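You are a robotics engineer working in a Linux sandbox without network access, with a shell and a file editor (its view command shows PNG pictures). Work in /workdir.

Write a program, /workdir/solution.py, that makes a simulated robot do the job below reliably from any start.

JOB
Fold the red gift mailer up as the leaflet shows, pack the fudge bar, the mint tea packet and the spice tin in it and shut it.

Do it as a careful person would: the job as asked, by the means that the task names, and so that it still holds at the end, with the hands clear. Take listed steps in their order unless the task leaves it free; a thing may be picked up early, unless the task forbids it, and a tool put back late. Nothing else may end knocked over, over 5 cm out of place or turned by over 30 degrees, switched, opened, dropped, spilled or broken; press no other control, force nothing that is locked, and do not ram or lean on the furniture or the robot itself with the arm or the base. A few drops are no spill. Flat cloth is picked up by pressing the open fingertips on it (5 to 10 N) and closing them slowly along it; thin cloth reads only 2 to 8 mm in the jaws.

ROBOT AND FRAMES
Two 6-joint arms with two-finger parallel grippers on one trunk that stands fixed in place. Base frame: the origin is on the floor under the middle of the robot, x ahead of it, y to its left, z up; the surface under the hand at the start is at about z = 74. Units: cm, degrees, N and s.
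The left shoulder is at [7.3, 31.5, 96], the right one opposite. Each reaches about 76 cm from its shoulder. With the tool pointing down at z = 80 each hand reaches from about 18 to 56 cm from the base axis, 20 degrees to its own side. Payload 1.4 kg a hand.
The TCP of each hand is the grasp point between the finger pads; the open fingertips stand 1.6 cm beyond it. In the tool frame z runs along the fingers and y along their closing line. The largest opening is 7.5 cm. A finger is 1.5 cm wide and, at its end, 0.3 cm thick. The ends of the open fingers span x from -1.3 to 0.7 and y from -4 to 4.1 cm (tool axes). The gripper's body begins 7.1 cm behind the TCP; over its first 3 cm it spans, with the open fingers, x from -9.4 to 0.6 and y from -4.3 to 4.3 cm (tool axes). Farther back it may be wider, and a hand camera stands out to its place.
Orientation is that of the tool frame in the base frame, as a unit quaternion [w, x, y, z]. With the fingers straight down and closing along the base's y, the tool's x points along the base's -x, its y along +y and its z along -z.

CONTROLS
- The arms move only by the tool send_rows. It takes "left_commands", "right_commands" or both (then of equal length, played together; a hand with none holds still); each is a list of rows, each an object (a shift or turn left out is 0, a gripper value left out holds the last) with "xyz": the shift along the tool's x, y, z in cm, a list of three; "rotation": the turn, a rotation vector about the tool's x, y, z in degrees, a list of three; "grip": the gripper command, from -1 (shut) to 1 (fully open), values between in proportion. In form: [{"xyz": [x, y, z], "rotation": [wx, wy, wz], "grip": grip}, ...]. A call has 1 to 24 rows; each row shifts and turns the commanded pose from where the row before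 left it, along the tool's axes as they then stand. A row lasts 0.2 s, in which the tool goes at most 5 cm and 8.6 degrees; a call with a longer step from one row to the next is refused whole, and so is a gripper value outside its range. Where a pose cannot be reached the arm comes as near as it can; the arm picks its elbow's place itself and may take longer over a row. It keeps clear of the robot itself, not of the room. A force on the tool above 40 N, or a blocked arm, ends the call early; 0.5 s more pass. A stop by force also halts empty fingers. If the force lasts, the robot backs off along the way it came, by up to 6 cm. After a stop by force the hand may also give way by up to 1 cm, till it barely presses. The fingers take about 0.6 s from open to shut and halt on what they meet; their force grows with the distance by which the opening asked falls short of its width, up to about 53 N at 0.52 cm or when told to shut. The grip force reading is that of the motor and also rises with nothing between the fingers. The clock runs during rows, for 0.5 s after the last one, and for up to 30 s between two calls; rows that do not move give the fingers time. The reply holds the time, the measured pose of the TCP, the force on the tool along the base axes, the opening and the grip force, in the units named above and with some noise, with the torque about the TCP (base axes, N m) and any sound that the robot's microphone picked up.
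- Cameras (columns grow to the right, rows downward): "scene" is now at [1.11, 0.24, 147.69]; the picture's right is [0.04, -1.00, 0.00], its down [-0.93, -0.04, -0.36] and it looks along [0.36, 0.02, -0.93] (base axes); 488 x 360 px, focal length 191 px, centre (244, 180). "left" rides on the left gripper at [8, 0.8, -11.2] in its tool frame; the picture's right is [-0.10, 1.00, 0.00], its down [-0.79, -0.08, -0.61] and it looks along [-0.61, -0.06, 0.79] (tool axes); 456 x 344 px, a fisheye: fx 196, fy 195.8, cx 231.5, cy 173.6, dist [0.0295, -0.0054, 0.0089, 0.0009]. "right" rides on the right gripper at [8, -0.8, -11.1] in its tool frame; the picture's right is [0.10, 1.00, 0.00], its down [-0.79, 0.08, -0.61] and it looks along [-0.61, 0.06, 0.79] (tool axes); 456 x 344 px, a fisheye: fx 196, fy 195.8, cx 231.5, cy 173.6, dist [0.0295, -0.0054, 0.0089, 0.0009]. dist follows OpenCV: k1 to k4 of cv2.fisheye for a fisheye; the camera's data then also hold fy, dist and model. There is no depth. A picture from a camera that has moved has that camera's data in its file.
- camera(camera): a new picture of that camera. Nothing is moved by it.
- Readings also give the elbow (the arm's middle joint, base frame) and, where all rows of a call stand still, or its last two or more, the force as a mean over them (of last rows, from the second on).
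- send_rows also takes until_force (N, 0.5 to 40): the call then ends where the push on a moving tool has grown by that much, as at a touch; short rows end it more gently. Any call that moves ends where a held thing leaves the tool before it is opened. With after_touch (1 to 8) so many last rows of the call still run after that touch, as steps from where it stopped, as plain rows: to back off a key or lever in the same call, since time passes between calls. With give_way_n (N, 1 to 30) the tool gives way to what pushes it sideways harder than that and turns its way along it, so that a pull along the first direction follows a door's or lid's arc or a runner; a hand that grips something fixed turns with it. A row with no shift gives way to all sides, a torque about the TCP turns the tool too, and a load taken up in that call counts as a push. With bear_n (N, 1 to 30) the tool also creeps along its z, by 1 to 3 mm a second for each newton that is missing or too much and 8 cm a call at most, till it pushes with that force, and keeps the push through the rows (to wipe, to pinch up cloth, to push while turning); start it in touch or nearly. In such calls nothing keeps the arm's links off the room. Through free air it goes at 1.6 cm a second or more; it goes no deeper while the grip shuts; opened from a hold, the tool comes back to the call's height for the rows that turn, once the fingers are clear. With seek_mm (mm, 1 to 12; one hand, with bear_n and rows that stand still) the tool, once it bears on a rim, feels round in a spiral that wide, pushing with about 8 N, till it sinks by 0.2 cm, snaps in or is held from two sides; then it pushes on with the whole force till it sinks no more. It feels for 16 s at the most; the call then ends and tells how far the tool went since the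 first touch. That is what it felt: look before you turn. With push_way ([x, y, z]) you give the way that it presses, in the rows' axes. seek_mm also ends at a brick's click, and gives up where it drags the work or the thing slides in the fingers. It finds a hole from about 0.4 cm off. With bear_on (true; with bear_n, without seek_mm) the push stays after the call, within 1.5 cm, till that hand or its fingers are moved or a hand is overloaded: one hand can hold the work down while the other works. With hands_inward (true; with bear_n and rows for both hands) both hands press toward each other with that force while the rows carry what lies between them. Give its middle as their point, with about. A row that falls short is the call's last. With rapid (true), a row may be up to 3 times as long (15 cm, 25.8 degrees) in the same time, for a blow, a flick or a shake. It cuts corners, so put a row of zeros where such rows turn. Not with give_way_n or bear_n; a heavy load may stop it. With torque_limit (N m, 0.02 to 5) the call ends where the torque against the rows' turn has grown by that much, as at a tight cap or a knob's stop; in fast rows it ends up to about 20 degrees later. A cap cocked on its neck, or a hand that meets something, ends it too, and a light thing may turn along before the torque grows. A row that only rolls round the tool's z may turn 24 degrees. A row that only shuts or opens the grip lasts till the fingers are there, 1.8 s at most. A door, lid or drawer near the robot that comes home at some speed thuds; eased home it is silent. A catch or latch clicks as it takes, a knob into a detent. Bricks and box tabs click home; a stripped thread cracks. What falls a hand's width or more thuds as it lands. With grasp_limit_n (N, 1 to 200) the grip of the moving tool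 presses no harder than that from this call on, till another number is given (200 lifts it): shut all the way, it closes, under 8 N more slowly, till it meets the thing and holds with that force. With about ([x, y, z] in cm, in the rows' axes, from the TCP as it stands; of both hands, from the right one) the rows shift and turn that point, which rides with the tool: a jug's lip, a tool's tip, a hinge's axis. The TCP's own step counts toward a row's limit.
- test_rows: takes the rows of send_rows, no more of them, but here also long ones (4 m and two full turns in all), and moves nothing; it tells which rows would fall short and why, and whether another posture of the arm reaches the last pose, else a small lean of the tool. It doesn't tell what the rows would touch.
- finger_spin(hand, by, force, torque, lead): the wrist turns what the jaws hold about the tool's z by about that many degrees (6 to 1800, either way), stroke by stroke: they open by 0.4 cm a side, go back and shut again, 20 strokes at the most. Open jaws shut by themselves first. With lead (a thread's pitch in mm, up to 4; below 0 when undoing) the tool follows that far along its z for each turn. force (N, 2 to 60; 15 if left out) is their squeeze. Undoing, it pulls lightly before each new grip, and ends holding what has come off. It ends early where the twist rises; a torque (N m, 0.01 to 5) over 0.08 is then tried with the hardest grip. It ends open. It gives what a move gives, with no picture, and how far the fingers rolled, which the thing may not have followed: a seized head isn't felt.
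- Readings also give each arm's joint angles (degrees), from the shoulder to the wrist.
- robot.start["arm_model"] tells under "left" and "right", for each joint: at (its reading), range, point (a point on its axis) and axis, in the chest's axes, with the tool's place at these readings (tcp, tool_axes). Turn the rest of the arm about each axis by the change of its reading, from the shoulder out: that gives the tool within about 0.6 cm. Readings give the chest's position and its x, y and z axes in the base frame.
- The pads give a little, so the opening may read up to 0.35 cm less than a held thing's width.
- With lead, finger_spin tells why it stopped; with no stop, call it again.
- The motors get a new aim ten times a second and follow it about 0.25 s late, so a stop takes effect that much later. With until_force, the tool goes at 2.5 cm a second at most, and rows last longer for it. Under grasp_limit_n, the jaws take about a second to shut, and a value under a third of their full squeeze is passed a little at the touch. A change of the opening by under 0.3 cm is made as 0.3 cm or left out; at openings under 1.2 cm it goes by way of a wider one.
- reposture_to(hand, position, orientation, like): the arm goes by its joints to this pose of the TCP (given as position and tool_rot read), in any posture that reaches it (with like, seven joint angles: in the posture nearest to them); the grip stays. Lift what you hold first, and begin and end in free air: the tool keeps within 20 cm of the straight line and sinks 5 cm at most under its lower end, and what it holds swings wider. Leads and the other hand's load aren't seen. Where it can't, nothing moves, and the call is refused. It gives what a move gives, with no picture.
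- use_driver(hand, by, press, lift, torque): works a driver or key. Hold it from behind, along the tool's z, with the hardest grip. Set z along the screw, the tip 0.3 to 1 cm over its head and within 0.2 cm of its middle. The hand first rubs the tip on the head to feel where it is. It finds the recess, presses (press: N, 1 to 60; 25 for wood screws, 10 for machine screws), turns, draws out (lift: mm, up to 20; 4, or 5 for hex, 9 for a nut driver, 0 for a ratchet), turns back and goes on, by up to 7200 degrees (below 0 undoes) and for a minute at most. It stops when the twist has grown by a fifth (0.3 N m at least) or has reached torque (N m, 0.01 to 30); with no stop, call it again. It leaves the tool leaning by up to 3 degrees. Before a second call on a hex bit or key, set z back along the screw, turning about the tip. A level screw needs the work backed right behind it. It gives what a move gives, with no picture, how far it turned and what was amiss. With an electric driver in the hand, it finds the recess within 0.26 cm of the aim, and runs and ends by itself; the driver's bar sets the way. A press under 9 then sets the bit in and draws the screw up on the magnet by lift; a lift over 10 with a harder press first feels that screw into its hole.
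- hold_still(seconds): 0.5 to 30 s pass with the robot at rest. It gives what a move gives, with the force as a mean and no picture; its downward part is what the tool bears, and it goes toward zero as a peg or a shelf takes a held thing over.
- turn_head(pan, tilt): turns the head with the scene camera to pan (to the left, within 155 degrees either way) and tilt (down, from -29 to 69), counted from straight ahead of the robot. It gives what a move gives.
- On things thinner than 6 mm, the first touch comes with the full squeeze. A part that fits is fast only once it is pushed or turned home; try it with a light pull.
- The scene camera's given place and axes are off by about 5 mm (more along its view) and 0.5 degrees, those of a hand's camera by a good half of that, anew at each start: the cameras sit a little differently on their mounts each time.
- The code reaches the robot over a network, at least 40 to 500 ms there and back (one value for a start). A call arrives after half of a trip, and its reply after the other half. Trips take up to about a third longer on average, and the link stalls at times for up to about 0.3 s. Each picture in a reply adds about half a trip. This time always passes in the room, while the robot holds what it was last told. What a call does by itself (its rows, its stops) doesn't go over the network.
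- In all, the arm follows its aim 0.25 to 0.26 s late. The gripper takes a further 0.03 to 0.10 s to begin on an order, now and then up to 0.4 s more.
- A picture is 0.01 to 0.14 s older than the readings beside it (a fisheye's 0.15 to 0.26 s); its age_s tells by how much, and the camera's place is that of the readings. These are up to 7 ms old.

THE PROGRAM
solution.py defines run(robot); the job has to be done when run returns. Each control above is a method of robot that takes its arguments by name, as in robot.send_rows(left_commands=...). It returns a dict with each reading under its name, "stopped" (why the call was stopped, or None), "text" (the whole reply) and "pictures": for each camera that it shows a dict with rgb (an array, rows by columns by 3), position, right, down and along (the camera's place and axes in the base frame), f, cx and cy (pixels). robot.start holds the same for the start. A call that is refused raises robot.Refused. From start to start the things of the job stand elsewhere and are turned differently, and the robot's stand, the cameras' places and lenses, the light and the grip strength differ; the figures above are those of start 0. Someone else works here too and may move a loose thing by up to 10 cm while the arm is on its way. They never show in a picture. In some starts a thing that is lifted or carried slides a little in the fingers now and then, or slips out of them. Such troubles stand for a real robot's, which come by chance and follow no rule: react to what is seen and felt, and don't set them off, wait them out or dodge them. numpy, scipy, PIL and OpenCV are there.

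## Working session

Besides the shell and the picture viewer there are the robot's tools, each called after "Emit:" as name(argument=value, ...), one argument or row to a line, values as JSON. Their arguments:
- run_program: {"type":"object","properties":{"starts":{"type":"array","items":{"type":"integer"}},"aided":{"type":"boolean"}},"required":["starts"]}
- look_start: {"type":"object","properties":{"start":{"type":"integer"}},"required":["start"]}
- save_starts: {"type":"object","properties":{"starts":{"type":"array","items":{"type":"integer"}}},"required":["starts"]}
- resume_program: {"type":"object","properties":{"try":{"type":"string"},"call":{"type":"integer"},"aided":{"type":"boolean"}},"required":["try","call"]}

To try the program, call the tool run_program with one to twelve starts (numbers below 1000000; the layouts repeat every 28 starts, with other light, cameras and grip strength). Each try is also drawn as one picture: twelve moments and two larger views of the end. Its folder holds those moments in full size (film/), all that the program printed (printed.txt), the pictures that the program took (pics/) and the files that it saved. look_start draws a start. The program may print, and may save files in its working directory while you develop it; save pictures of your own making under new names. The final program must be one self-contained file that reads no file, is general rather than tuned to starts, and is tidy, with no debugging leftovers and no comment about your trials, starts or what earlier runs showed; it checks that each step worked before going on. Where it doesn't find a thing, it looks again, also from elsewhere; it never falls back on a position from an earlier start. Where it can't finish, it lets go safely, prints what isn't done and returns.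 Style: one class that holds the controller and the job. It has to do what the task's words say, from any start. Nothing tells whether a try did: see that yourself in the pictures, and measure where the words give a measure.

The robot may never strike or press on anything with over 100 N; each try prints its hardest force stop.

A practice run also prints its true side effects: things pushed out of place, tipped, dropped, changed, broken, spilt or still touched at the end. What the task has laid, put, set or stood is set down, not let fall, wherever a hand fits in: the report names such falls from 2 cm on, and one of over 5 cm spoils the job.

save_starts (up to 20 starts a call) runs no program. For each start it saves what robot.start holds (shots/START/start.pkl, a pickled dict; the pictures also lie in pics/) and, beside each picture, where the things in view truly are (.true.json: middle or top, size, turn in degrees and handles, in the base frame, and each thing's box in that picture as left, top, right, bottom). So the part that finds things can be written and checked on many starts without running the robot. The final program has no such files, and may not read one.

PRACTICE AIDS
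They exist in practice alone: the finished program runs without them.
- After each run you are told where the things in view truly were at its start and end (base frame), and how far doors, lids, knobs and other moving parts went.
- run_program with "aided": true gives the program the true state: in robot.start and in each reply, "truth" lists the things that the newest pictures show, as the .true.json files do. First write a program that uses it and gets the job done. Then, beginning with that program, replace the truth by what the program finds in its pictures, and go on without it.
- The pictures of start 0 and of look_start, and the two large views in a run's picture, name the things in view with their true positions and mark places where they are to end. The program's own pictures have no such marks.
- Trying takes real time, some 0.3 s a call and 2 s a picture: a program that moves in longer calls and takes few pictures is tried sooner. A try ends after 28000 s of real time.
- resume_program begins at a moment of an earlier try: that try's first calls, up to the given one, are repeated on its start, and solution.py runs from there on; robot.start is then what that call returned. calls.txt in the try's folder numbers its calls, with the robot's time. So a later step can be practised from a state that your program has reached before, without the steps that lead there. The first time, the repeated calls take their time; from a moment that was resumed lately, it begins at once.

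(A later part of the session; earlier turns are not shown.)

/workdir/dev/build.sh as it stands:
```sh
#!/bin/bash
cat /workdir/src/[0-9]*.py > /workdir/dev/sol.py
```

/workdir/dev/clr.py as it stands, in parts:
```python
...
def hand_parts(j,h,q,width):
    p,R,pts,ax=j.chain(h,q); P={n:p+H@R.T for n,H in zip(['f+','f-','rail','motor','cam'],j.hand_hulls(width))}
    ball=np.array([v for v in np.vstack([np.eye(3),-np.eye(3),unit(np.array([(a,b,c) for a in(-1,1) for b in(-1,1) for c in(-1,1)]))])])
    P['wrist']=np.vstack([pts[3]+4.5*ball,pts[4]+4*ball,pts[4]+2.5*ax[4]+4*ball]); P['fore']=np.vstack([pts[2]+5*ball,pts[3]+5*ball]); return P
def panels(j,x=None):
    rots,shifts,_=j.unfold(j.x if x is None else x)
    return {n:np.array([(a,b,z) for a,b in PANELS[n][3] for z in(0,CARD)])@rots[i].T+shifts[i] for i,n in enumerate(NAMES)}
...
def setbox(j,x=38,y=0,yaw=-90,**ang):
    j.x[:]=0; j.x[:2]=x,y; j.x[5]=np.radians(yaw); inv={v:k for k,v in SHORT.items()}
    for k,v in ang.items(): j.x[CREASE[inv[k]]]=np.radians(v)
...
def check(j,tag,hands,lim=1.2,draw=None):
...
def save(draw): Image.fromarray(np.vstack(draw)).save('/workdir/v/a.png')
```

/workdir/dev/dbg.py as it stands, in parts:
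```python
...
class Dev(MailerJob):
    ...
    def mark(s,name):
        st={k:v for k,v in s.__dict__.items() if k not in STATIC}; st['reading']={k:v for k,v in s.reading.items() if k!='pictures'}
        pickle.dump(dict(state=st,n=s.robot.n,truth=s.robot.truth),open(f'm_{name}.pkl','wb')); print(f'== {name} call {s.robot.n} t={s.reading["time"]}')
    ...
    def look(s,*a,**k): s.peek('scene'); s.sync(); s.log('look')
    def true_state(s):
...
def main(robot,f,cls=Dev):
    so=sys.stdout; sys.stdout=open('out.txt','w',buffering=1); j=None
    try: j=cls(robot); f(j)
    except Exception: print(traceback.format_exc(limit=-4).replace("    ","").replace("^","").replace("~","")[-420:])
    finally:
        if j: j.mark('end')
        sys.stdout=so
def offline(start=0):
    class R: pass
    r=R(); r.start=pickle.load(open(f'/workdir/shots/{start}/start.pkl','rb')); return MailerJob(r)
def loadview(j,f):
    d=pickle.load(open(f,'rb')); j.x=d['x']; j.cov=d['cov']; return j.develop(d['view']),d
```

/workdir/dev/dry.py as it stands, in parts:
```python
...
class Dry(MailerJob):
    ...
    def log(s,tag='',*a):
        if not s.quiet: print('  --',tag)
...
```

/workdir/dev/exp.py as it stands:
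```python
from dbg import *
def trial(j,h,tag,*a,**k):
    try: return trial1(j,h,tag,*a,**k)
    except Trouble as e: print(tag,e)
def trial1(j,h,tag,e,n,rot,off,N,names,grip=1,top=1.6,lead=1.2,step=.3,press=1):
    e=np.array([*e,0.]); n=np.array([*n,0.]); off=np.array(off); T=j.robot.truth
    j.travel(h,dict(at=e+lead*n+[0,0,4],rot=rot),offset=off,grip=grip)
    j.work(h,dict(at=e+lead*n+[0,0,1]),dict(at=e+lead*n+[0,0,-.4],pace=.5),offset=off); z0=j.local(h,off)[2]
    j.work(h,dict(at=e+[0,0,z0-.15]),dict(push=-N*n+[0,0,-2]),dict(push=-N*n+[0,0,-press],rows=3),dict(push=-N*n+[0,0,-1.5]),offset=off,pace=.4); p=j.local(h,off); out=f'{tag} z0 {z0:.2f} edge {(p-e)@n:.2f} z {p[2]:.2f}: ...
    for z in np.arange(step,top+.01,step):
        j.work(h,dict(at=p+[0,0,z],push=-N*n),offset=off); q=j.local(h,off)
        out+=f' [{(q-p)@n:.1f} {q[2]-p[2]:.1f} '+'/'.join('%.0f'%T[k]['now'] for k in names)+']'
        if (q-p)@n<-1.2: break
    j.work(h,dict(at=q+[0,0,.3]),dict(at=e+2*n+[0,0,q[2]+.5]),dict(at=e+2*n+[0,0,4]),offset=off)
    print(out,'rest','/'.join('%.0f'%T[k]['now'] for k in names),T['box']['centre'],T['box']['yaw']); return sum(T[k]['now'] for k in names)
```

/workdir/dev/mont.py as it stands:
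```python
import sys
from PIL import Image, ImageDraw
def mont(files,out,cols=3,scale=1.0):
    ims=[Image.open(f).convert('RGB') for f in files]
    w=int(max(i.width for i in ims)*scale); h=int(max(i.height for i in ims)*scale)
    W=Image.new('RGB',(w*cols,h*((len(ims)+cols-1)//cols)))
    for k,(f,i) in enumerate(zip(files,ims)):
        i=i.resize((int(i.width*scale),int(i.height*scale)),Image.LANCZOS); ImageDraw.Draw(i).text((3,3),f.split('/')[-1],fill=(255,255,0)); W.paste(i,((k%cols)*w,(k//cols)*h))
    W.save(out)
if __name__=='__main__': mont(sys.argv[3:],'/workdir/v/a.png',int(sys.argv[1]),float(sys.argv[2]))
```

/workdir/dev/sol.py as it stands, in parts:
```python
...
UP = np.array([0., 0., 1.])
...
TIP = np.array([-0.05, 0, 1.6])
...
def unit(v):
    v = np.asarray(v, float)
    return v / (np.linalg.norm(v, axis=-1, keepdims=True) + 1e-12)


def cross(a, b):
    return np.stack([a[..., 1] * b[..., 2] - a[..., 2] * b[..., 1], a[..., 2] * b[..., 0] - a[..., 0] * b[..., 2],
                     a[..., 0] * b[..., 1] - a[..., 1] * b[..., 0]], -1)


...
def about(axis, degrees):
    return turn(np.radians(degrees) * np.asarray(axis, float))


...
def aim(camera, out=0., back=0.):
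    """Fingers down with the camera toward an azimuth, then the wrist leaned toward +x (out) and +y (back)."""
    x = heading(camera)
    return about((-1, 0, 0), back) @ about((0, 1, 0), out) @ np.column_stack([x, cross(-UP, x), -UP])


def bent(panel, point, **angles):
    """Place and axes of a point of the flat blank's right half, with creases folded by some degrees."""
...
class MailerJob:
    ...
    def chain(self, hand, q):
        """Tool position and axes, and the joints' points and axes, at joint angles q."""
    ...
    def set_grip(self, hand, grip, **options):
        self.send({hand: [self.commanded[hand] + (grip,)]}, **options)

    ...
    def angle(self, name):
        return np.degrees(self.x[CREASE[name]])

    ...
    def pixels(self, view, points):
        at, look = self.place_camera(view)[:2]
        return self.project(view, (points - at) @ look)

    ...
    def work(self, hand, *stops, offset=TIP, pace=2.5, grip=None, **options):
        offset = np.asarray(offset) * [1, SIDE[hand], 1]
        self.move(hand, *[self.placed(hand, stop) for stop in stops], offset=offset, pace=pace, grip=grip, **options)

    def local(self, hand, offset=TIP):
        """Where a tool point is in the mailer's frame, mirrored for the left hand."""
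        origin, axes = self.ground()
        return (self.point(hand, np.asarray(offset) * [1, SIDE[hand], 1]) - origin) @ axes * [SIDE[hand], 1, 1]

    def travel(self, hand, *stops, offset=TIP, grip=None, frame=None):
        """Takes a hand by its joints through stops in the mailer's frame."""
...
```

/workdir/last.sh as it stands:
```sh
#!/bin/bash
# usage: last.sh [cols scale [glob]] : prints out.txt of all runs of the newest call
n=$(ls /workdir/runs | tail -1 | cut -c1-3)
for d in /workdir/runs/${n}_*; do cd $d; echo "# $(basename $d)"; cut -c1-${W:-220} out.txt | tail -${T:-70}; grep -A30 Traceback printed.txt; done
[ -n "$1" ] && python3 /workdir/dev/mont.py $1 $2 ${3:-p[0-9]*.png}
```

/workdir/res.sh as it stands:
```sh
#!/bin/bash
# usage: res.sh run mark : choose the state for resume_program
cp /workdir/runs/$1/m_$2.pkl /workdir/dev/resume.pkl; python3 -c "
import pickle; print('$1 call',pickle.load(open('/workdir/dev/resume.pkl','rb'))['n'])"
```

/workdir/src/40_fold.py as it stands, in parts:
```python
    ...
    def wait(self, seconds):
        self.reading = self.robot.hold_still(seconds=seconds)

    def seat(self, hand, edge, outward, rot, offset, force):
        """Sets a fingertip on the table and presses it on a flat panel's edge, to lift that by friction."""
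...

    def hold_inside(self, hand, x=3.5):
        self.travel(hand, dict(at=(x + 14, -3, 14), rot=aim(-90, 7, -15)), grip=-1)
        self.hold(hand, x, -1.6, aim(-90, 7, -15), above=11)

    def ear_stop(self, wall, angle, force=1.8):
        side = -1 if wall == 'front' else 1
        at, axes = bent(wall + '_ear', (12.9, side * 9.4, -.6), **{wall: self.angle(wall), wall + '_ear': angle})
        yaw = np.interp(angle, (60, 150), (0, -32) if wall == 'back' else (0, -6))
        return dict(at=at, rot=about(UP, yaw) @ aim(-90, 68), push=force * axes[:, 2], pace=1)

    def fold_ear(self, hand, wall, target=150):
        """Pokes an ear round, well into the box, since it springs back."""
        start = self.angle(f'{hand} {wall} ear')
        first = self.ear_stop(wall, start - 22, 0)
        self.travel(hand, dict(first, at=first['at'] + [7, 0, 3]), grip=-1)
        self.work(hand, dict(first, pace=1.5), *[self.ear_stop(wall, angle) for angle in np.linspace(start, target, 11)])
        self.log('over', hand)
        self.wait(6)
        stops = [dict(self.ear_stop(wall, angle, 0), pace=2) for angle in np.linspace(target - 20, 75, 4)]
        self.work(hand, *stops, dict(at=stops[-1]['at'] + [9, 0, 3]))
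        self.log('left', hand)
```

```bash
cd /workdir; W=200 ./last.sh
```

```text
# 039_start12
115 hold 21 d -3.5,-1.6,0.3 at -3.6,-2.4,0.2 F 2,-1,23 | 37.1,1.5,74.1 -91 t0 front=80 back=78
116 look | 37.1,1.5,74.1 -91 t0 front=80 back=78
119 over d 6.0,3.9,4.3 at 6.0,4.4,4.4 F 2,2,4 | 37.1,1.5,74.1 -91 t0 front=80 back=60 rbe=130 rw=2
121 left d 19.7,2.9,7.5 at 20.0,4.1,7.5 F -3,-5,4 | 37.1,1.5,74.1 -91 t0 front=80 back=59 rbe=76
== a call 121 t=294.4
124 over d 6.0,-3.7,4.3 at 6.0,-4.2,4.1 F 2,2,3 | 37.1,1.5,74.1 -91 t0 front=64 back=59 rfe=141 rbe=76
126 left d 19.7,-2.8,7.4 at 19.8,-1.8,7.4 F -2,-4,3 | 37.1,1.5,74.1 -91 t0 front=65 back=59 rfe=82 rbe=76
128 look | 37.1,1.5,74.1 -91 t0 front=65 back=59 rfe=82 rbe=76
== b call 128 t=312.6
== end call 128 t=312.6
```

```bash
cd /workdir; python3 - <<'E'
p='src/40_fold.py'; s=open(p).read()
a=s.index("    def ear_stop("); b=s.index("    def fold_ear(")
s=s[:a]+'''    def ear_stop(self, wall, angle, force=1.8):
        """The finger bears low on the ear, where it hardly bends the wall back."""
        side, height = -1 if wall == 'front' else 1, np.interp(angle, (60, 130), (2.5, 1.1))
        at, axes = bent(wall + '_ear', (12.9, side * (5.65 + height), -.6), **{wall: self.angle(wall), wall + '_ear': angle})
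        yaw = np.interp(angle, (60, 150), (0, -32) if wall == 'back' else (0, -6))
        return dict(at=at, rot=about(UP, yaw) @ aim(-90, 60), push=force * (axes[:, 2] - .3 * UP), pace=1)

'''+s[b:]
s=s.replace("        self.wait(6)\n        stops = [dict(self.ear_stop","        self.wait(6)\n        self.log('held', hand)\n        stops = [dict(self.ear_stop")
s+='''
    def crease_side(self, hand, force=7.):
        """Lifts the inner wall's edge by friction, so that it keeps off the table."""
        offset = np.array([.1, -3.75, 1.6])
        self.seat(hand, np.array([24.2, 0, 0]), np.array([1, 0, 0]), aim(-90, 9), offset, force)
        path = [bent('inner', (24.2, 0, .1), top=angle / 2, inner=angle / 2) for angle in np.linspace(4, 70, 11)]
        self.work(hand, *[dict(at=at, push=1.8 * axes[:, 2] - force * axes[:, 0], pace=.6) for at, axes in path], offset=offset)
        self.log('lifted', hand, offset)
        self.wait(3)
        at = self.local(hand, offset)
        self.work(hand, dict(at=at + [.5, 0, 1]), dict(at=at + [7, 0, 2]), offset=offset)

    def roll_side(self, hand):
        """Raises an outer wall, then rolls its inner wall over between the fingers and squeezes it home."""
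        def pose(lean):
            return aim(-90, lean, -14)

        def under(outer, radius, force):
            at, axes = bent('outer', (9.33 + radius, -.6, -.2), outer=outer)
            return dict(at=at, push=force * axes[:, 2], pace=.9)

        self.travel(hand, dict(at=(27, -.6, 4), rot=pose(55)), grip=-1)
        self.work(hand, dict(at=(26, -.6, .5), pace=1), dict(at=(20.5, -.6, .5), pace=.8))
        self.log('under', hand)
        self.work(hand, *[under(outer, radius, 14 / radius) for outer, radius in ((12, 9.8), (25, 8.5), (38, 6.5), (50, 5.5), (62, 5),
                                                                                (75, 5), (88, 5))])
        self.log('up', hand)
        pad = np.array([0, -3.75, 1.6])
        self.work(hand, dict(under(88, 5, 2.8), at=(9.9, -.6, 5), rows=4), offset=pad, grip=1)
        self.log('fork', hand, pad)
        self.work(hand, dict(rot=pose(25), push=(-2, 0, -2)), offset=pad)
        self.log('roll', hand, pad)
        self.work(hand, dict(rot=pose(0), at=(9.7, -.6, 4), push=(0, 0, -2)), offset=pad)
        self.log('roll', hand, pad)
        for width in (5, 3, 1.8):
            self.work(hand, dict(at=(9.5 - width / 2, -.6, 2.5), grip=width / 3.75 - 1, pace=.5))
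            self.log(f'close {width}', hand)
        self.work(hand, dict(at=(9, -.6, 2.2)))
        self.set_grip(hand, -1, grasp_limit_n=20)
        self.log(f"shut {self.reading[hand + '_gripper_width']}", hand)
'''
open(p,'w').write(s)
E
bash dev/build.sh; cat > dev/d1.py <<'E'
from dry import *
j=Dry(); setbox(j,37.1,1.5,-91,front=81,back=78)
j.hold_inside('left')
j.ignore=('rbe',); j.fold_ear('right','back'); setbox(j,37.1,1.5,-91,front=81,back=78,rbe=90); j.ignore=('rfe',)
j.fold_ear('right','front'); setbox(j,37.1,1.5,-91,front=81,back=78,rbe=90,rfe=90)
j.ignore=(); j.crease_side('right'); j.roll_side('right')
E
cd dev; python3 d1.py
```

```text
l 8: 
l 5: 
l 11: 
  -- hold 21
r 10: 
r+l 28: r:cam/rfe 0.0@26-27
  -- over
  -- held
r+l 12: r:cam/rfe 0.6@0-0
  -- left
r 3: 
r+l 28: r:f+/rbe 0.3@24-27; r:rail/rfe 0.6@27-27
  -- over
  -- held
r+l 9: r:f+/rbe 0.3@0-0
  -- left
r 8: 
r+l 14: 
  -- seated
r+l 22: r:f+/rw 0.0@10-21; r:rail/rw 0.1@14-21
  -- lifted
r+l 5: r:rail/rw 0.8@0-0
r 8: 
r+l 11: 
  -- under
r+l 17: 
  -- up
r+l 4: 
  -- fork
r+l 7: CMD wrist/f+ 2.0@6-6
  -- roll
r+l 6: LR wrist/wrist 0.0@4-5; CMD wrist/f+ 0.0@0-5; LR rail/f+ 0.2@4-5; CMD wrist/rail 0.8@4-5; LR wrist/motor 0.8@5-5
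  -- roll
r+l 5: LR wrist/wrist 0.0@0-4; r:f-/rfe 0.0@0-4; r:f-/rbe 0.0@0-4; LR wrist/motor 1.1@0-0; CMD wrist/rail 1.7@0-0
  -- close 5
r+l 2: r:f-/rbe 0.0@0-1; r:f-/rfe 0.0@0-1; LR wrist/wrist 0.0@0-1
  -- close 3
r+l 2: r:f-/rfe 0.0@0-1; r:f-/rbe 0.0@0-1; LR wrist/wrist 0.7@0-1
  -- close 1.8
r+l 1: LR wrist/wrist 1.3@0-0
  -- shut 7.5
```

```bash
cd /workdir/dev; cat > ov.py <<'E'
from clr import *
j=offline(12); ims=[]
for f in ('037_start12/p096','037_start12/p108','039_start12/p116'):
    v,d=loadview(j,f'/workdir/runs/{f}_scene.pkl'); s=5; im=cv2.resize(v['rgb'],None,fx=s,fy=s,interpolation=cv2.INTER_CUBIC); im=(255*(im/255.)**.55).astype(np.uint8)
    for h in HANDS:
        p,R,pts,ax=j.chain(h,v['arms'][h][0]); u=unit(np.cross(ax[4],[0,0,1.])); w=np.cross(ax[4],u)
        for t in (0,4.6):
            c=np.array([pts[4]+t*ax[4]+3.1*(np.cos(a)*u+np.sin(a)*w) for a in np.linspace(0,6.3,30)])
            cv2.polylines(im,[((j.pixels(v,c)+.5)*s).astype(np.int32)],True,(0,255,0),1,cv2.LINE_AA)
        if h=='left' and f[-2:]!='08' or h=='right' and f[-2:]=='08': c=(j.pixels(v,pts[4][None])[0]*s).astype(int); keep=c
    ims.append(im[keep[1]-170:keep[1]+230,keep[0]-200:keep[0]+200])
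Image.fromarray(np.hstack(ims)).save('/workdir/v/a.png')
E
python3 ov.py
```

```text
(no output)
```

View /workdir/v/a.png

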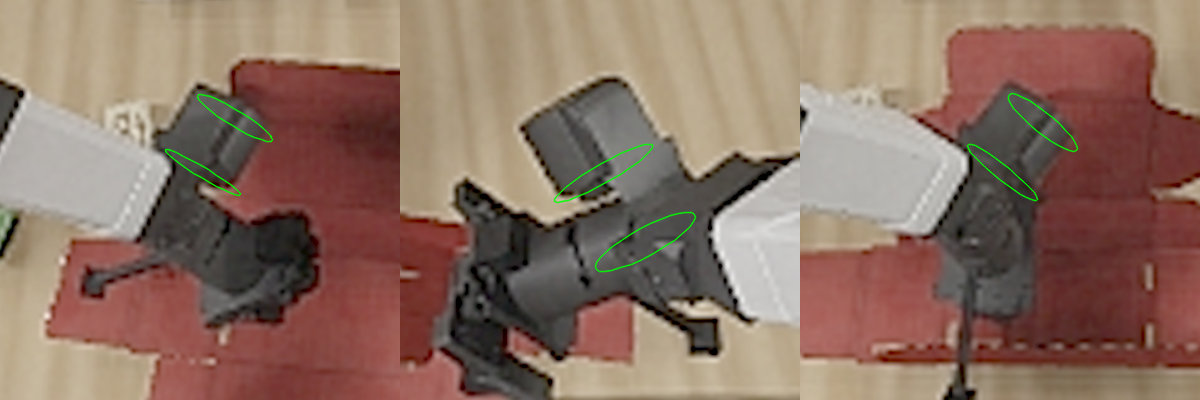

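```bash
cd /workdir; python3 - <<'E'
p='dev/clr.py'; s=open(p).read()
a=s.index("    P['wrist']="); b=s.index("def panels(")
s=s[:a]+'''    C=pts[5]+ax[5]*((pts[4]-pts[5])@ax[5]); d=ax[4]*np.sign((ax[4]*[1,1,0])@(C-pts[0])+ax[4][2]*5); u=unit(np.cross(d,ax[2])); w=np.cross(d,u)
    ring=np.array([np.cos(a)*u+np.sin(a)*w for a in np.arange(8)*np.pi/4])
    P['j5']=np.vstack([C+3*d+3.3*ring,C+9.3*d+3.3*ring]); E=pts[3]+ax[3]*((C-pts[3])@ax[3]); P['wrist']=np.vstack([E+4.5*ball,C+3.6*ball])
    P['fore']=np.vstack([pts[2]+ax[3]*((C-pts[2])@ax[3])+4.8*ball,E+4.5*ball]); return P
'''+s[b:]
open(p,'w').write(s)
E
cd dev; cat > d2.py <<'E'
from clr import *
j=offline(12); setbox(j,37.1,1.5,-91,front=81,back=78,rfe=90,rbe=90,lfe=90,lbe=90,lo=90,lt=90,li=90)
for tag,H in (('now',((3.5,-2.2,.3),aim(-90,7,-15))),('x5',((5.5,-2.2,.3),aim(-90,5,-15))),('az0',((3.5,-1.5,.3),aim(0,25,-8))),('az0 x5',((5,-1.5,.3),aim(0,20,-8))),('az-45',((4,-1.5,.3),aim(-45,20,-12))),('az-135',((5,-1.5,.3),aim(-135,8,-12)))):
    for t,W in (('open15',((9.7,-.6,4.5),aim(-90,15,-14),(0,-3.75,1.6),7.5)),('open0',((9.7,-.6,4),aim(-90,0,-14),(0,-3.75,1.6),7.5)),('shut',((9,-.6,2.2),aim(-90,0,-14),TIP,1))):
        check(j,tag+' '+t,{'left':(*H,NOSE,0,(0,0,-19)),'right':W},lim=1)
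E
python3 d2.py | sed 's/| r q[^|]*//' | cut -c1-220
```

```text
now open15 | l q[114, 15, 93, 36] rail/lt:0.0 rail/li:0.0 f-/base:0.0 f+/base:0.0 f+/table:0.1 f-/table:0.1 rail/lfe:0.1 | LR j5/f+:2.0 rail/f+:2.2 | cmd j5/f+:1.1
now open0 | l q[114, 15, 93, 36] rail/lt:0.0 rail/li:0.0 f-/base:0.0 f+/base:0.0 f+/table:0.1 f-/table:0.1 rail/lfe:0.1 | LR j5/j5:0.0 rail/f+:0.2 j5/motor:0.4 j5/ra | cmd j5/f+:0.0 j5/rail:0.6 j5/motor:1.9
now shut | l q[114, 15, 93, 36] rail/lt:0.0 rail/li:0.0 f-/base:0.0 f+/base:0.0 f+/table:0.1 f-/table:0.1 rail/lfe:0.1 | LR j5/j5:0.0 | cmd 
x5 open15 | l q[116, 16, 94, 34] f+/li:0.0 rail/lt:0.0 rail/lo:0.0 f-/base:0.0 f+/base:0.0 rail/li:0.0 f+/lt:0.1 | LR  | cmd 
x5 open0 | l q[116, 16, 94, 34] f+/li:0.0 rail/lt:0.0 rail/lo:0.0 f-/base:0.0 f+/base:0.0 rail/li:0.0 f+/lt:0.1 | LR j5/j5:0.0 rail/f+:1.8 j5/motor:2.0 j5/ra | cmd j5/f+:0.7 j5/rail:2.0
x5 shut | l q[116, 16, 94, 34] f+/li:0.0 rail/lt:0.0 rail/lo:0.0 f-/base:0.0 f+/base:0.0 rail/li:0.0 f+/lt:0.1 | LR j5/j5:1.1 | cmd 
az0 open15 | l q[122, 5, 75, -51] f-/table:0.0 rail/front:0.0 f-/base:0.0 f+/base:0.0 f+/table:0.0 rail/li:0.5 rail/lt:0.6 | LR rail/f+:0.0 f-/f+:0.2 f+/f+:0.2 | cmd 
az0 open0 | l q[122, 5, 75, -51] f-/table:0.0 rail/front:0.0 f-/base:0.0 f+/base:0.0 f+/table:0.0 rail/li:0.5 rail/lt:0.6 | LR f+/f+:0.0 f-/f+:0.0 rail/f+:0.0 f-/rail: | cmd j5/f+:0.9 j5/rail:2.1 rail/f+:2.4
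az0 shut | l q[122, 5, 75, -51] f-/table:0.0 rail/front:0.0 f-/base:0.0 f+/base:0.0 f+/table:0.0 rail/li:0.5 rail/lt:0.6 | LR j5/j5:2.0 | cmd 
az0 x5 open15 | l q[121, 9, 79, -52] f-/li:0.0 f-/lt:0.0 f+/base:0.0 f-/base:0.0 rail/li:0.0 rail/lt:0.0 rail/front:0.0 | LR rail/f+:0.4 f-/f+:0.7 f+/f+:0.7 | cmd j5/f+:2.4
az0 x5 open0 | l q[121, 9, 79, -52] f-/li:0.0 f-/lt:0.0 f+/base:0.0 f-/base:0.0 rail/li:0.0 rail/lt:0.0 rail/front:0.0 | LR f+/f+:0.0 rail/f+:0.0 j5/j5:0.0 f-/f+:0. | cmd j5/f+:0.6 j5/rail:1.8 rail/f+:2.3
az0 x5 shut | l q[121, 9, 79, -52] f-/li:0.0 f-/lt:0.0 f+/base:0.0 f-/base:0.0 rail/li:0.0 rail/lt:0.0 rail/front:0.0 | LR j5/j5:1.8 | cmd 
az-45 open15 | l q[118, 8, 80, -10] f-/base:0.0 rail/lo:0.0 f+/base:0.0 f+/li:0.0 rail/li:0.0 rail/lt:0.0 f+/lt:0.0 | LR rail/f+:0.0 f-/f+:1.0 rail/rail:2.3 | cmd 
az-45 open0 | l q[118, 8, 80, -10] f-/base:0.0 rail/lo:0.0 f+/base:0.0 f+/li:0.0 rail/li:0.0 rail/lt:0.0 f+/lt:0.0 | LR j5/j5:0.0 rail/f+:0.0 f-/f+:0.0 rail/rai | cmd j5/f+:0.9 rail/f+:1.1 j5/rail:2.2
az-45 shut | l q[118, 8, 80, -10] f-/base:0.0 rail/lo:0.0 f+/base:0.0 f+/li:0.0 rail/li:0.0 rail/lt:0.0 f+/lt:0.0 | LR j5/j5:0.9 rail/rail:2.0 | cmd 
az-135 open15 | l q[121, 13, 89, 74] f+/lfe:0.0 f-/lbe:0.0 rail/li:0.0 f+/lo:0.0 f+/base:0.0 f+/lt:0.0 f-/lo:0.0 | LR  | cmd 
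az-135 open0 | l q[121, 13, 89, 74] f+/lfe:0.0 f-/lbe:0.0 rail/li:0.0 f+/lo:0.0 f+/base:0.0 f+/lt:0.0 f-/lo:0.0 | LR cam/cam:1.9 j5/j5:2.1 cam/f+:2.3 | cmd 
az-135 shut | l q[121, 13, 89, 74] f+/lfe:0.0 f-/lbe:0.0 rail/li:0.0 f+/lo:0.0 f+/base:0.0 f+/lt:0.0 f-/lo:0.0 | LR  | cmd 
```

```bash
cd /workdir; python3 - <<'E'
p='src/40_fold.py'; s=open(p).read()
a=s.index("    def hold_inside("); b=s.index("    def ear_stop(")
s=s[:a]+'''    def take_front(self, hand, force=14.):
        """Holds the mailer by its front wall, upright and pressed on the table."""
        rot, y = aim(0, 38, -3), bent('front', (0, -11.5, 0), front=self.angle('front'))[0][1]
        self.travel(hand, dict(at=(18, y, 14), rot=rot), dict(at=(5, y, 9.5), rot=rot), grip=.2)
        self.work(hand, dict(at=(4.2, y, 4), pace=1.2), dict(at=(4.2, -5.9, 4), pace=.5))
        self.set_grip(hand, -1, grasp_limit_n=200)
        self.work(hand, dict(push=(0, 0, -force)))
        self.pinned[hand] = -force * UP, TIP
        self.log(f"front held {self.reading[hand + '_gripper_width']}", hand)

    def leave_front(self, hand):
        self.pinned.pop(hand)
        x, y, z = self.local(hand)
        self.work(hand, dict(at=(x, y, z)))
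        self.set_grip(hand, .2)
        self.work(hand, dict(at=(x + 1, y - .5, 9.5)), dict(at=(18, y, 14)))

'''+s[b:]
s=s.replace("(0, -32) if wall","(0, -24) if wall")
s=s.replace("np.array([24.2, 0, 0]), np.array([1, 0, 0]), aim(-90, 9)","np.array([24.2, -3, 0]), np.array([1, 0, 0]), aim(-90, 9)").replace("bent('inner', (24.2, 0, .1)","bent('inner', (24.2, -3, .1)")
s=s.replace(", -.6, ",", -2.5, ").replace("return aim(-90, lean, -14)","return aim(-90, lean, -8)")
open(p,'w').write(s)
E
bash dev/build.sh; cat > dev/d1.py <<'E'
from dry import *
j=Dry(); setbox(j,37.1,1.5,-91,front=81,back=78,lfe=90,lbe=90,lo=90,lt=90,li=90)
j.ignore=('front',);j.take_front('left'); setbox(j,37.1,1.5,-91,front=87,back=78)
j.ignore=('rfe',); j.fold_ear('right','front'); setbox(j,37.1,1.5,-91,front=87,back=78,rfe=90); j.ignore=('rbe',)
j.fold_ear('right','back'); setbox(j,37.1,1.5,-91,front=87,back=78,rbe=90,rfe=90)
j.ignore=(); j.crease_side('right'); j.roll_side('right')
E
cd dev; python3 d1.py
```

```text
l 19: 
l 7: l:f+/li 0.2@4-6; l:f+/lt 0.2@4-6
l 3: l:f+/li 0.1@0-2; l:f+/lt 0.2@0-2; l:f+/lfe 0.5@0-2
  -- front held 7.5
r 9: 
r+l 28: r:rail/rfe 0.4@26-27; r:rail/rbe 0.7@24-26
  -- over
  -- held
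r+l 9: r:rail/rbe 0.7@0-0
  -- left
r 4: 
r+l 28: r:rail/rw 0.8@26-27; r:rail/rbe 0.9@27-27
  -- over
  -- held
r+l 9: r:rail/rw 1.0@0-0
  -- left
r 8: 
r+l 14: 
  -- seated
r+l 22: 
  -- lifted
r+l 5: 
r 8: 
r+l 11: 
  -- under
r+l 17: 
  -- up
r+l 4: 
  -- fork
r+l 7: 
  -- roll
r+l 6: 
  -- roll
r+l 5: r:f-/rfe 0.0@0-4
  -- close 5
r+l 2: r:f-/rfe 0.0@0-1
  -- close 3
r+l 2: r:f-/rfe 0.0@0-1
  -- close 1.8
r+l 1: 
  -- shut 7.5
```

```bash
cd /workdir; sed -i 's/dict(at=(5, y, 9.5), rot=rot)/dict(at=(4, y, 9.5), rot=rot)/; s/dict(at=(4.2, y, 4), pace=1.2), dict(at=(4.2, -5.9, 4), pace=.5)/dict(at=(3.2, y, 4.2), pace=1.2), dict(at=(3.2, -5.9, 4.2), pace=.5)/' src/40_fold.py; bash dev/build.sh; cat > solution.py <<'E'
import sys; sys.path.insert(0,'/workdir/dev')
from exp import *
def job(j):
    j.take_front('left'); j.look()
    j.fold_ear('right','front',156); j.mark('a')
    j.fold_ear('right','back',165); j.look(); j.mark('b')
    j.crease_side('right'); j.look(); j.mark('c')
    j.roll_side('right'); j.look(); j.mark('d')
    j.set_grip('right',0); j.work('right',dict(at=(9,-2.5,11)),dict(at=(22,-2.5,14))); j.look(); j.leave_front('left'); j.look(); j.mark('e')
def run(robot): main(robot,job)
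E
./res.sh 038_start12 e
```

```text
038_start12 call 112
```

Emit:
resume_program(
  try="038_start12",
  call=112,
  aided=true,
)

```text
start 12: the program ran to its end; ended at 363 s after 36 calls; force stops 0; side effects: treats front is still touched; treats right inner is still touched; picture: runs/040_start12/film.png
truly, at the start (base frame, cm): red gift mailer middle [42.2, 1.8, 74.1], turned -96.0 degrees; fudge bar middle [56.1, 19.9, 74.9], turned 15.0 degrees; red gift mailer inside top [42.6, 1.8, 74.3], turned -96.0 degrees; mint tea packet middle [46.1, 33.8, 74.9], turned 78.0 degrees; spice tin middle [44.4, -36.0, 74.9], turned -123.0 degrees; red gift mailer right front ear middle [31.9, -8.7, 74.1], turned to -0.0 degrees (shut 90.0, open 0.0); red gift mailer right wall top middle [40.5, -15.1, 74.1], turned to 0.0 degrees (shut 90.0, open 0.0); red gift mailer right outer wall middle [40.9, -11.1, 74.1], turned to -0.0 degrees (shut 90.0, open 0.0); red gift mailer right inner wall middle [40.1, -19.0, 74.1], turned to 0.0 degrees (shut 90.0, open 0.0); red gift mailer front wall middle [33.0, 2.8, 74.1], turned to -0.0 degrees (shut 90.0, open 0.0); red gift mailer right back ear middle [50.1, -10.6, 74.1], turned to 0.0 degrees (shut 90.0, open 0.0); red gift mailer back wall middle [51.5, 0.8, 74.1], turned to -0.0 degrees (shut 90.0, open 0.0); red gift mailer left front ear middle [34.3, 14.2, 74.1], turned to -0.0 degrees (shut 90.0, open 0.0); red gift mailer right lid wing middle [59.4, -11.0, 74.1], turned to 0.0 degrees (shut 90.0, open 0.0); red gift mailer left outer wall middle [43.6, 14.7, 74.1], turned to -0.0 degrees (shut 90.0, open 0.0); red gift mailer lid middle [60.6, -0.1, 74.1], turned to -0.0 degrees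 (shut 90.0, open 0.0)
truly, at the end (base frame, cm): red gift mailer middle [37.4, 2.8, 74.1], turned -89.0 degrees; fudge bar middle [56.2, 19.9, 74.9], turned 15.0 degrees; red gift mailer inside top [37.8, 2.8, 74.3], turned -89.0 degrees; mint tea packet middle [46.1, 33.8, 74.9], turned 78.0 degrees; spice tin middle [44.4, -36.0, 74.9], turned -123.0 degrees; red gift mailer right inner wall middle [37.5, -5.0, 82.1], turned to 77.0 degrees (shut 90.0, open 0.0); red gift mailer right wall top middle [37.6, -8.6, 81.5], turned to 25.3 degrees (shut 90.0, open 0.0); red gift mailer front wall middle [31.6, 2.7, 77.8], turned to 87.9 degrees (shut 90.0, open 0.0); red gift mailer right front ear middle [34.3, -6.1, 77.8], turned to 91.4 degrees (shut 90.0, open 0.0); red gift mailer left front ear middle [31.3, 14.2, 77.7], turned to -1.1 degrees (shut 90.0, open 0.0); red gift mailer right outer wall middle [37.6, -7.6, 77.7], turned to 72.7 degrees (shut 90.0, open 0.0); red gift mailer right back ear middle [42.0, -6.1, 78.3], turned to 88.3 degrees (shut 90.0, open 0.0); red gift mailer left outer wall middle [37.1, 15.8, 74.2], turned to 0.1 degrees (shut 90.0, open 0.0); red gift mailer right lid wing middle [47.6, -7.9, 86.1], turned to 1.4 degrees (shut 90.0, open 0.0); red gift mailer back wall middle [44.3, 3.0, 77.6], turned to 69.5 degrees (shut 90.0, open 0.0); red gift mailer left wall top middle [37.1, 19.8, 74.2], turned to -0.1 degrees (shut 90.0, open 0.0)
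truly, parts that move: red gift mailer right front ear turns from 90 (shut) to 0 (open) degrees: -0 at the start, -1.1 to 161 on the way, 91.4 at the end; red gift mailer right wall top turns from 90 (shut) to 0 (open) degrees: 0 at the start, 0 to 45.7 on the way, 25.3 at the end; red gift mailer right outer wall turns from 90 (shut) to 0 (open) degrees: -0 at the start, -0 to 91.2 on the way, 72.7 at the end; red gift mailer right inner wall turns from 90 (shut) to 0 (open) degrees: 0 at the start, 0 to 120.7 on the way, 77 at the end; red gift mailer front wall turns from 90 (shut) to 0 (open) degrees: -0 at the start, -0 to 88.3 on the way, 87.9 at the end; red gift mailer right back ear turns from 90 (shut) to 0 (open) degrees: 0 at the start, -1.4 to 165.5 on the way, 88.3 at the end; red gift mailer back wall turns from 90 (shut) to 0 (open) degrees: -0 at the start, -0 to 78.3 on the way, 69.5 at the end; red gift mailer left front ear turns from 90 (shut) to 0 (open) degrees: -0 at the start, -1.1 to -0 on the way, -1.1 at the end
```

```bash
cd /workdir; W=200 ./last.sh
```

```text
# 040_start12
116 front held 0.22 d -3.2,-5.9,4.2 at -3.5,-6.4,4.0 F 0,-2,13 | 36.9,1.6,74.2 -91 t0 front=87 back=76
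117 look | 36.9,1.6,74.2 -91 t0 front=87 back=76
120 over d 5.7,-3.4,1.4 at 5.8,-3.8,0.9 F 2,4,1 | 36.9,1.6,74.2 -91 t0 front=88 back=76 rfe=161
121 held d 5.7,-3.4,1.4 at 5.7,-3.8,0.9 F 0,3,1 | 36.9,1.6,74.2 -91 t0 front=88 back=76 rfe=161
122 left d 19.7,-2.2,5.5 at 19.9,-1.4,5.2 F -1,-1,-2 | 36.9,1.6,74.2 -91 t0 front=88 back=73 rfe=95
== a call 122 t=297.4
125 over d 5.4,4.2,1.6 at 5.5,4.4,1.3 F 3,-5,5 | 36.9,1.5,74.2 -91 t0 front=88 back=71 rfe=95 rbe=164
126 held d 5.4,4.2,1.6 at 5.5,4.5,1.2 F 2,-3,4 | 36.9,1.5,74.2 -91 t0 front=88 back=70 rfe=95 rbe=165
127 left d 19.7,2.7,6.1 at 20.0,3.7,6.1 F -0,-2,-0 | 36.9,1.5,74.2 -91 t0 front=88 back=71 rfe=95 rbe=98
128 look | 36.9,1.5,74.2 -91 t0 front=88 back=71 rfe=95 rbe=98
== b call 128 t=316.6
130 seated d 24.2,-3.0,-0.0 at 24.2,-3.1,0.2 F 8,-6,6 | 36.9,1.5,74.2 -91 t0 front=88 back=71 rfe=95 rbe=98
131 lifted d 19.6,-3.0,7.0 at 18.7,-2.8,6.4 F 3,-2,-1 | 36.9,1.6,74.2 -91 t0 front=88 back=71 rfe=95 rbe=98 ro=7 rt=12 ri=53
134 look | 36.9,1.6,74.2 -91 t0 front=88 back=71 rfe=95 rbe=98 ri=27
== c call 134 t=334.5
136 under d 20.5,-2.5,0.5 at 20.6,-2.4,0.3 F 3,2,-4 | 36.9,1.6,74.2 -91 t0 front=88 back=71 rfe=95 rbe=98 rt=2 ri=29
137 up d 9.9,-2.5,5.1 at 9.5,-2.4,5.4 F 2,4,-5 | 36.9,1.6,74.2 -91 t0 front=88 back=70 rfe=95 rbe=98 ro=86 ri=27
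138 fork d 9.9,-2.5,5.0 at 12.7,-1.8,2.9 F 13,5,-7 | 37.2,2.5,74.2 -89 t0 front=88 back=70 rfe=122 rbe=98 ro=91 rt=13 ri=27
139 roll d 9.9,-2.5,5.0 at 8.7,-2.4,5.2 F 4,-5,3 | 37.4,2.9,74.2 -89 t0 front=88 back=70 rfe=100 rbe=98 ro=91 rt=31 ri=55
140 roll d 9.7,-2.5,4.0 at 8.9,-2.4,3.7 F 5,-5,2 | 37.4,2.9,74.2 -89 t0 front=88 back=70 rfe=96 rbe=96 ro=90 rt=34 ri=94
141 close 5 d 7.0,-2.5,2.5 at 5.9,-2.3,2.9 F -2,1,5 | 37.4,2.9,74.2 -89 t0 front=88 back=70 rfe=95 rbe=89 ro=90 rt=31 ri=114
142 close 3 d 8.0,-2.5,2.5 at 6.3,-2.2,2.9 F -7,3,-2 | 37.4,2.9,74.2 -89 t0 front=88 back=70 rfe=93 rbe=89 ro=90 rt=36 ri=117
143 close 1.8 d 8.6,-2.5,2.5 at 6.8,-2.2,2.9 F -8,5,-0 | 37.4,2.9,74.2 -89 t0 front=88 back=70 rfe=92 rbe=90 ro=90 rt=42 ri=121
145 shut 2.41 d 9.0,-2.5,2.2 at 6.8,-2.3,2.9 F -6,2,0 | 37.4,2.9,74.2 -89 t0 front=88 back=70 rfe=91 rbe=89 ro=90 rt=46 ri=116
146 look | 37.4,2.9,74.2 -89 t0 front=88 back=70 rfe=91 rbe=89 ro=90 rt=46 ri=116
== d call 146 t=358.7
STOP 148 stopped in row 3 (right hand): the held thing left the tool; the commanded pose is now the measured one
utes, **options)

  File "/workdir/dev/dbg.py", line 45, in play
MailerJob.play(s,routes,**kw)

  File "/workdir/dev/sol.py", line 264, in play
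self.send(poses, **options)

  File "/workdir/dev/sol.py", line 285, in send
raise Trouble(self.reading['stopped'] or f'{short[0]}: {self.reading[short[0]]}')
sol.Trouble: stopped in row 3 (right hand): the held thing left the tool; the commanded pose is now the measured one

== end call 148 t=362.6
```

```bash
cd /workdir; cat > solution.py <<'E'
import sys; sys.path.insert(0,'/workdir/dev')
from exp import *
def job(j):
    h='right'; rot=aim(-90,50); A=lambda:np.degrees(j.true_state()[CREASE['front']]).round(1)
    def at(a,s): return dict(at=bent('front',(6.5,-12.2,s),front=a)[0],pace=.7)
    j.travel(h,dict(at=(18,-13,9),rot=rot),grip=-1); j.work(h,at(45,-.8))
    for a,t in ((75,0),(88,0),(88,8),(88,30)):
        j.work(h,dict(at(a,-.7),push=(0,1.5,0))); m=A()
        if t: j.wait(t)
        m2=A(); j.work(h,at(50,-.8)); r=A(); j.wait(5); print(a,t,m,m2,'rest',r,A())
    j.work(h,dict(at=(6.5,-12,10)),dict(at=(6.5,-3,10)),at(95,1))
    r=A()
    for d,t in ((4,0),(8,0),(8,8),(16,0),(16,8)):
        j.work(h,at(r-d,1.7)); m=A()
        if t: j.wait(t)
        m2=A(); j.work(h,at(95,1)); print(-d,t,m,m2,'rest',A())
def run(robot): main(robot,job)
E
./res.sh 039_start12 b
```

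```text
039_start12 call 128
```

Emit:
resume_program(
  try="039_start12",
  call=128,
  aided=true,
)

```text
start 12: the program ran to its end; ended at 314 s after 0 calls; force stops 0; side effects: treats is still touched; picture: runs/041_start12/film.png
truly, at the start (base frame, cm): red gift mailer middle [42.2, 1.8, 74.1], turned -96.0 degrees; fudge bar middle [56.1, 19.9, 74.9], turned 15.0 degrees; red gift mailer inside top [42.6, 1.8, 74.3], turned -96.0 degrees; mint tea packet middle [46.1, 33.8, 74.9], turned 78.0 degrees; spice tin middle [44.4, -36.0, 74.9], turned -123.0 degrees; red gift mailer right front ear middle [31.9, -8.7, 74.1], turned to -0.0 degrees (shut 90.0, open 0.0); red gift mailer right wall top middle [40.5, -15.1, 74.1], turned to 0.0 degrees (shut 90.0, open 0.0); red gift mailer right outer wall middle [40.9, -11.1, 74.1], turned to -0.0 degrees (shut 90.0, open 0.0); red gift mailer right inner wall middle [40.1, -19.0, 74.1], turned to 0.0 degrees (shut 90.0, open 0.0); red gift mailer front wall middle [33.0, 2.8, 74.1], turned to -0.0 degrees (shut 90.0, open 0.0); red gift mailer right back ear middle [50.1, -10.6, 74.1], turned to 0.0 degrees (shut 90.0, open 0.0); red gift mailer back wall middle [51.5, 0.8, 74.1], turned to -0.0 degrees (shut 90.0, open 0.0); red gift mailer left front ear middle [34.3, 14.2, 74.1], turned to -0.0 degrees (shut 90.0, open 0.0); red gift mailer right lid wing middle [59.4, -11.0, 74.1], turned to 0.0 degrees (shut 90.0, open 0.0); red gift mailer left outer wall middle [43.6, 14.7, 74.1], turned to -0.0 degrees (shut 90.0, open 0.0); red gift mailer lid middle [60.6, -0.1, 74.1], turned to -0.0 degrees (shut 90.0, open 0.0)
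truly, at the end (base frame, cm): red gift mailer middle [37.1, 1.5, 74.1], turned -91.0 degrees; fudge bar middle [56.2, 19.9, 74.9], turned 15.0 degrees; red gift mailer inside top [37.5, 1.5, 74.3], turned -91.0 degrees; mint tea packet middle [46.1, 33.8, 74.9], turned 78.0 degrees; spice tin middle [44.4, -36.0, 74.9], turned -123.0 degrees; red gift mailer front wall middle [29.9, 1.6, 77.4], turned to 64.5 degrees (shut 90.0, open 0.0); red gift mailer right inner wall middle [36.8, -19.4, 74.2], turned to 0.0 degrees (shut 90.0, open 0.0); red gift mailer left front ear middle [30.1, 13.2, 77.3], turned to -1.1 degrees (shut 90.0, open 0.0); red gift mailer left outer wall middle [37.3, 14.5, 74.2], turned to 0.0 degrees (shut 90.0, open 0.0); red gift mailer right wall top middle [36.9, -15.4, 74.2], turned to -0.0 degrees (shut 90.0, open 0.0); red gift mailer back wall middle [44.7, 1.4, 77.3], turned to 58.5 degrees (shut 90.0, open 0.0); red gift mailer right outer wall middle [36.9, -11.5, 74.2], turned to 0.0 degrees (shut 90.0, open 0.0); red gift mailer left back ear middle [44.8, 13.0, 77.1], turned to -1.0 degrees (shut 90.0, open 0.0); red gift mailer right front ear middle [32.1, -7.7, 78.4], turned to 81.8 degrees (shut 90.0, open 0.0); red gift mailer left wall top middle [37.4, 18.5, 74.2], turned to -0.1 degrees (shut 90.0, open 0.0); red gift mailer right back ear middle [42.4, -8.1, 78.4], turned to 76.2 degrees (shut 90.0, open 0.0)
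truly, parts that move: red gift mailer right front ear turns from 90 (shut) to 0 (open) degrees: -0 at the start, -1.1 to 141 on the way, 81.8 at the end; red gift mailer right wall top turns from 90 (shut) to 0 (open) degrees: 0 at the start, 0 to 0 on the way, -0 at the end; red gift mailer right outer wall turns from 90 (shut) to 0 (open) degrees: -0 at the start, -0 to -0 on the way, 0 at the end; red gift mailer right inner wall turns from 90 (shut) to 0 (open) degrees: 0 at the start, 0 to 0 on the way, 0 at the end; red gift mailer front wall turns from 90 (shut) to 0 (open) degrees: -0 at the start, -0 to 80.4 on the way, 64.5 at the end; red gift mailer right back ear turns from 90 (shut) to 0 (open) degrees: 0 at the start, -1 to 130.2 on the way, 76.2 at the end; red gift mailer back wall turns from 90 (shut) to 0 (open) degrees: -0 at the start, -0 to 78.3 on the way, 58.5 at the end; red gift mailer left front ear turns from 90 (shut) to 0 (open) degrees: -0 at the start, -1.1 to -0 on the way, -1.1 at the end
```

```bash
cd /workdir; W=200 ./last.sh
```

```text
# 041_start12
Traceback (most recent call last):
  File "/workdir/dev/dbg.py", line 79, in main
try: j=cls(robot); f(j)
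   
  File "/workdir/dev/dbg.py", line 36, in __init__
if 'left_position' in robot.start: assert np.abs(np.array(robot.start['right_position'])-s.reading['right_position']).max()<.2,'wrong resume state'
  
AssertionError: wrong resume state
```

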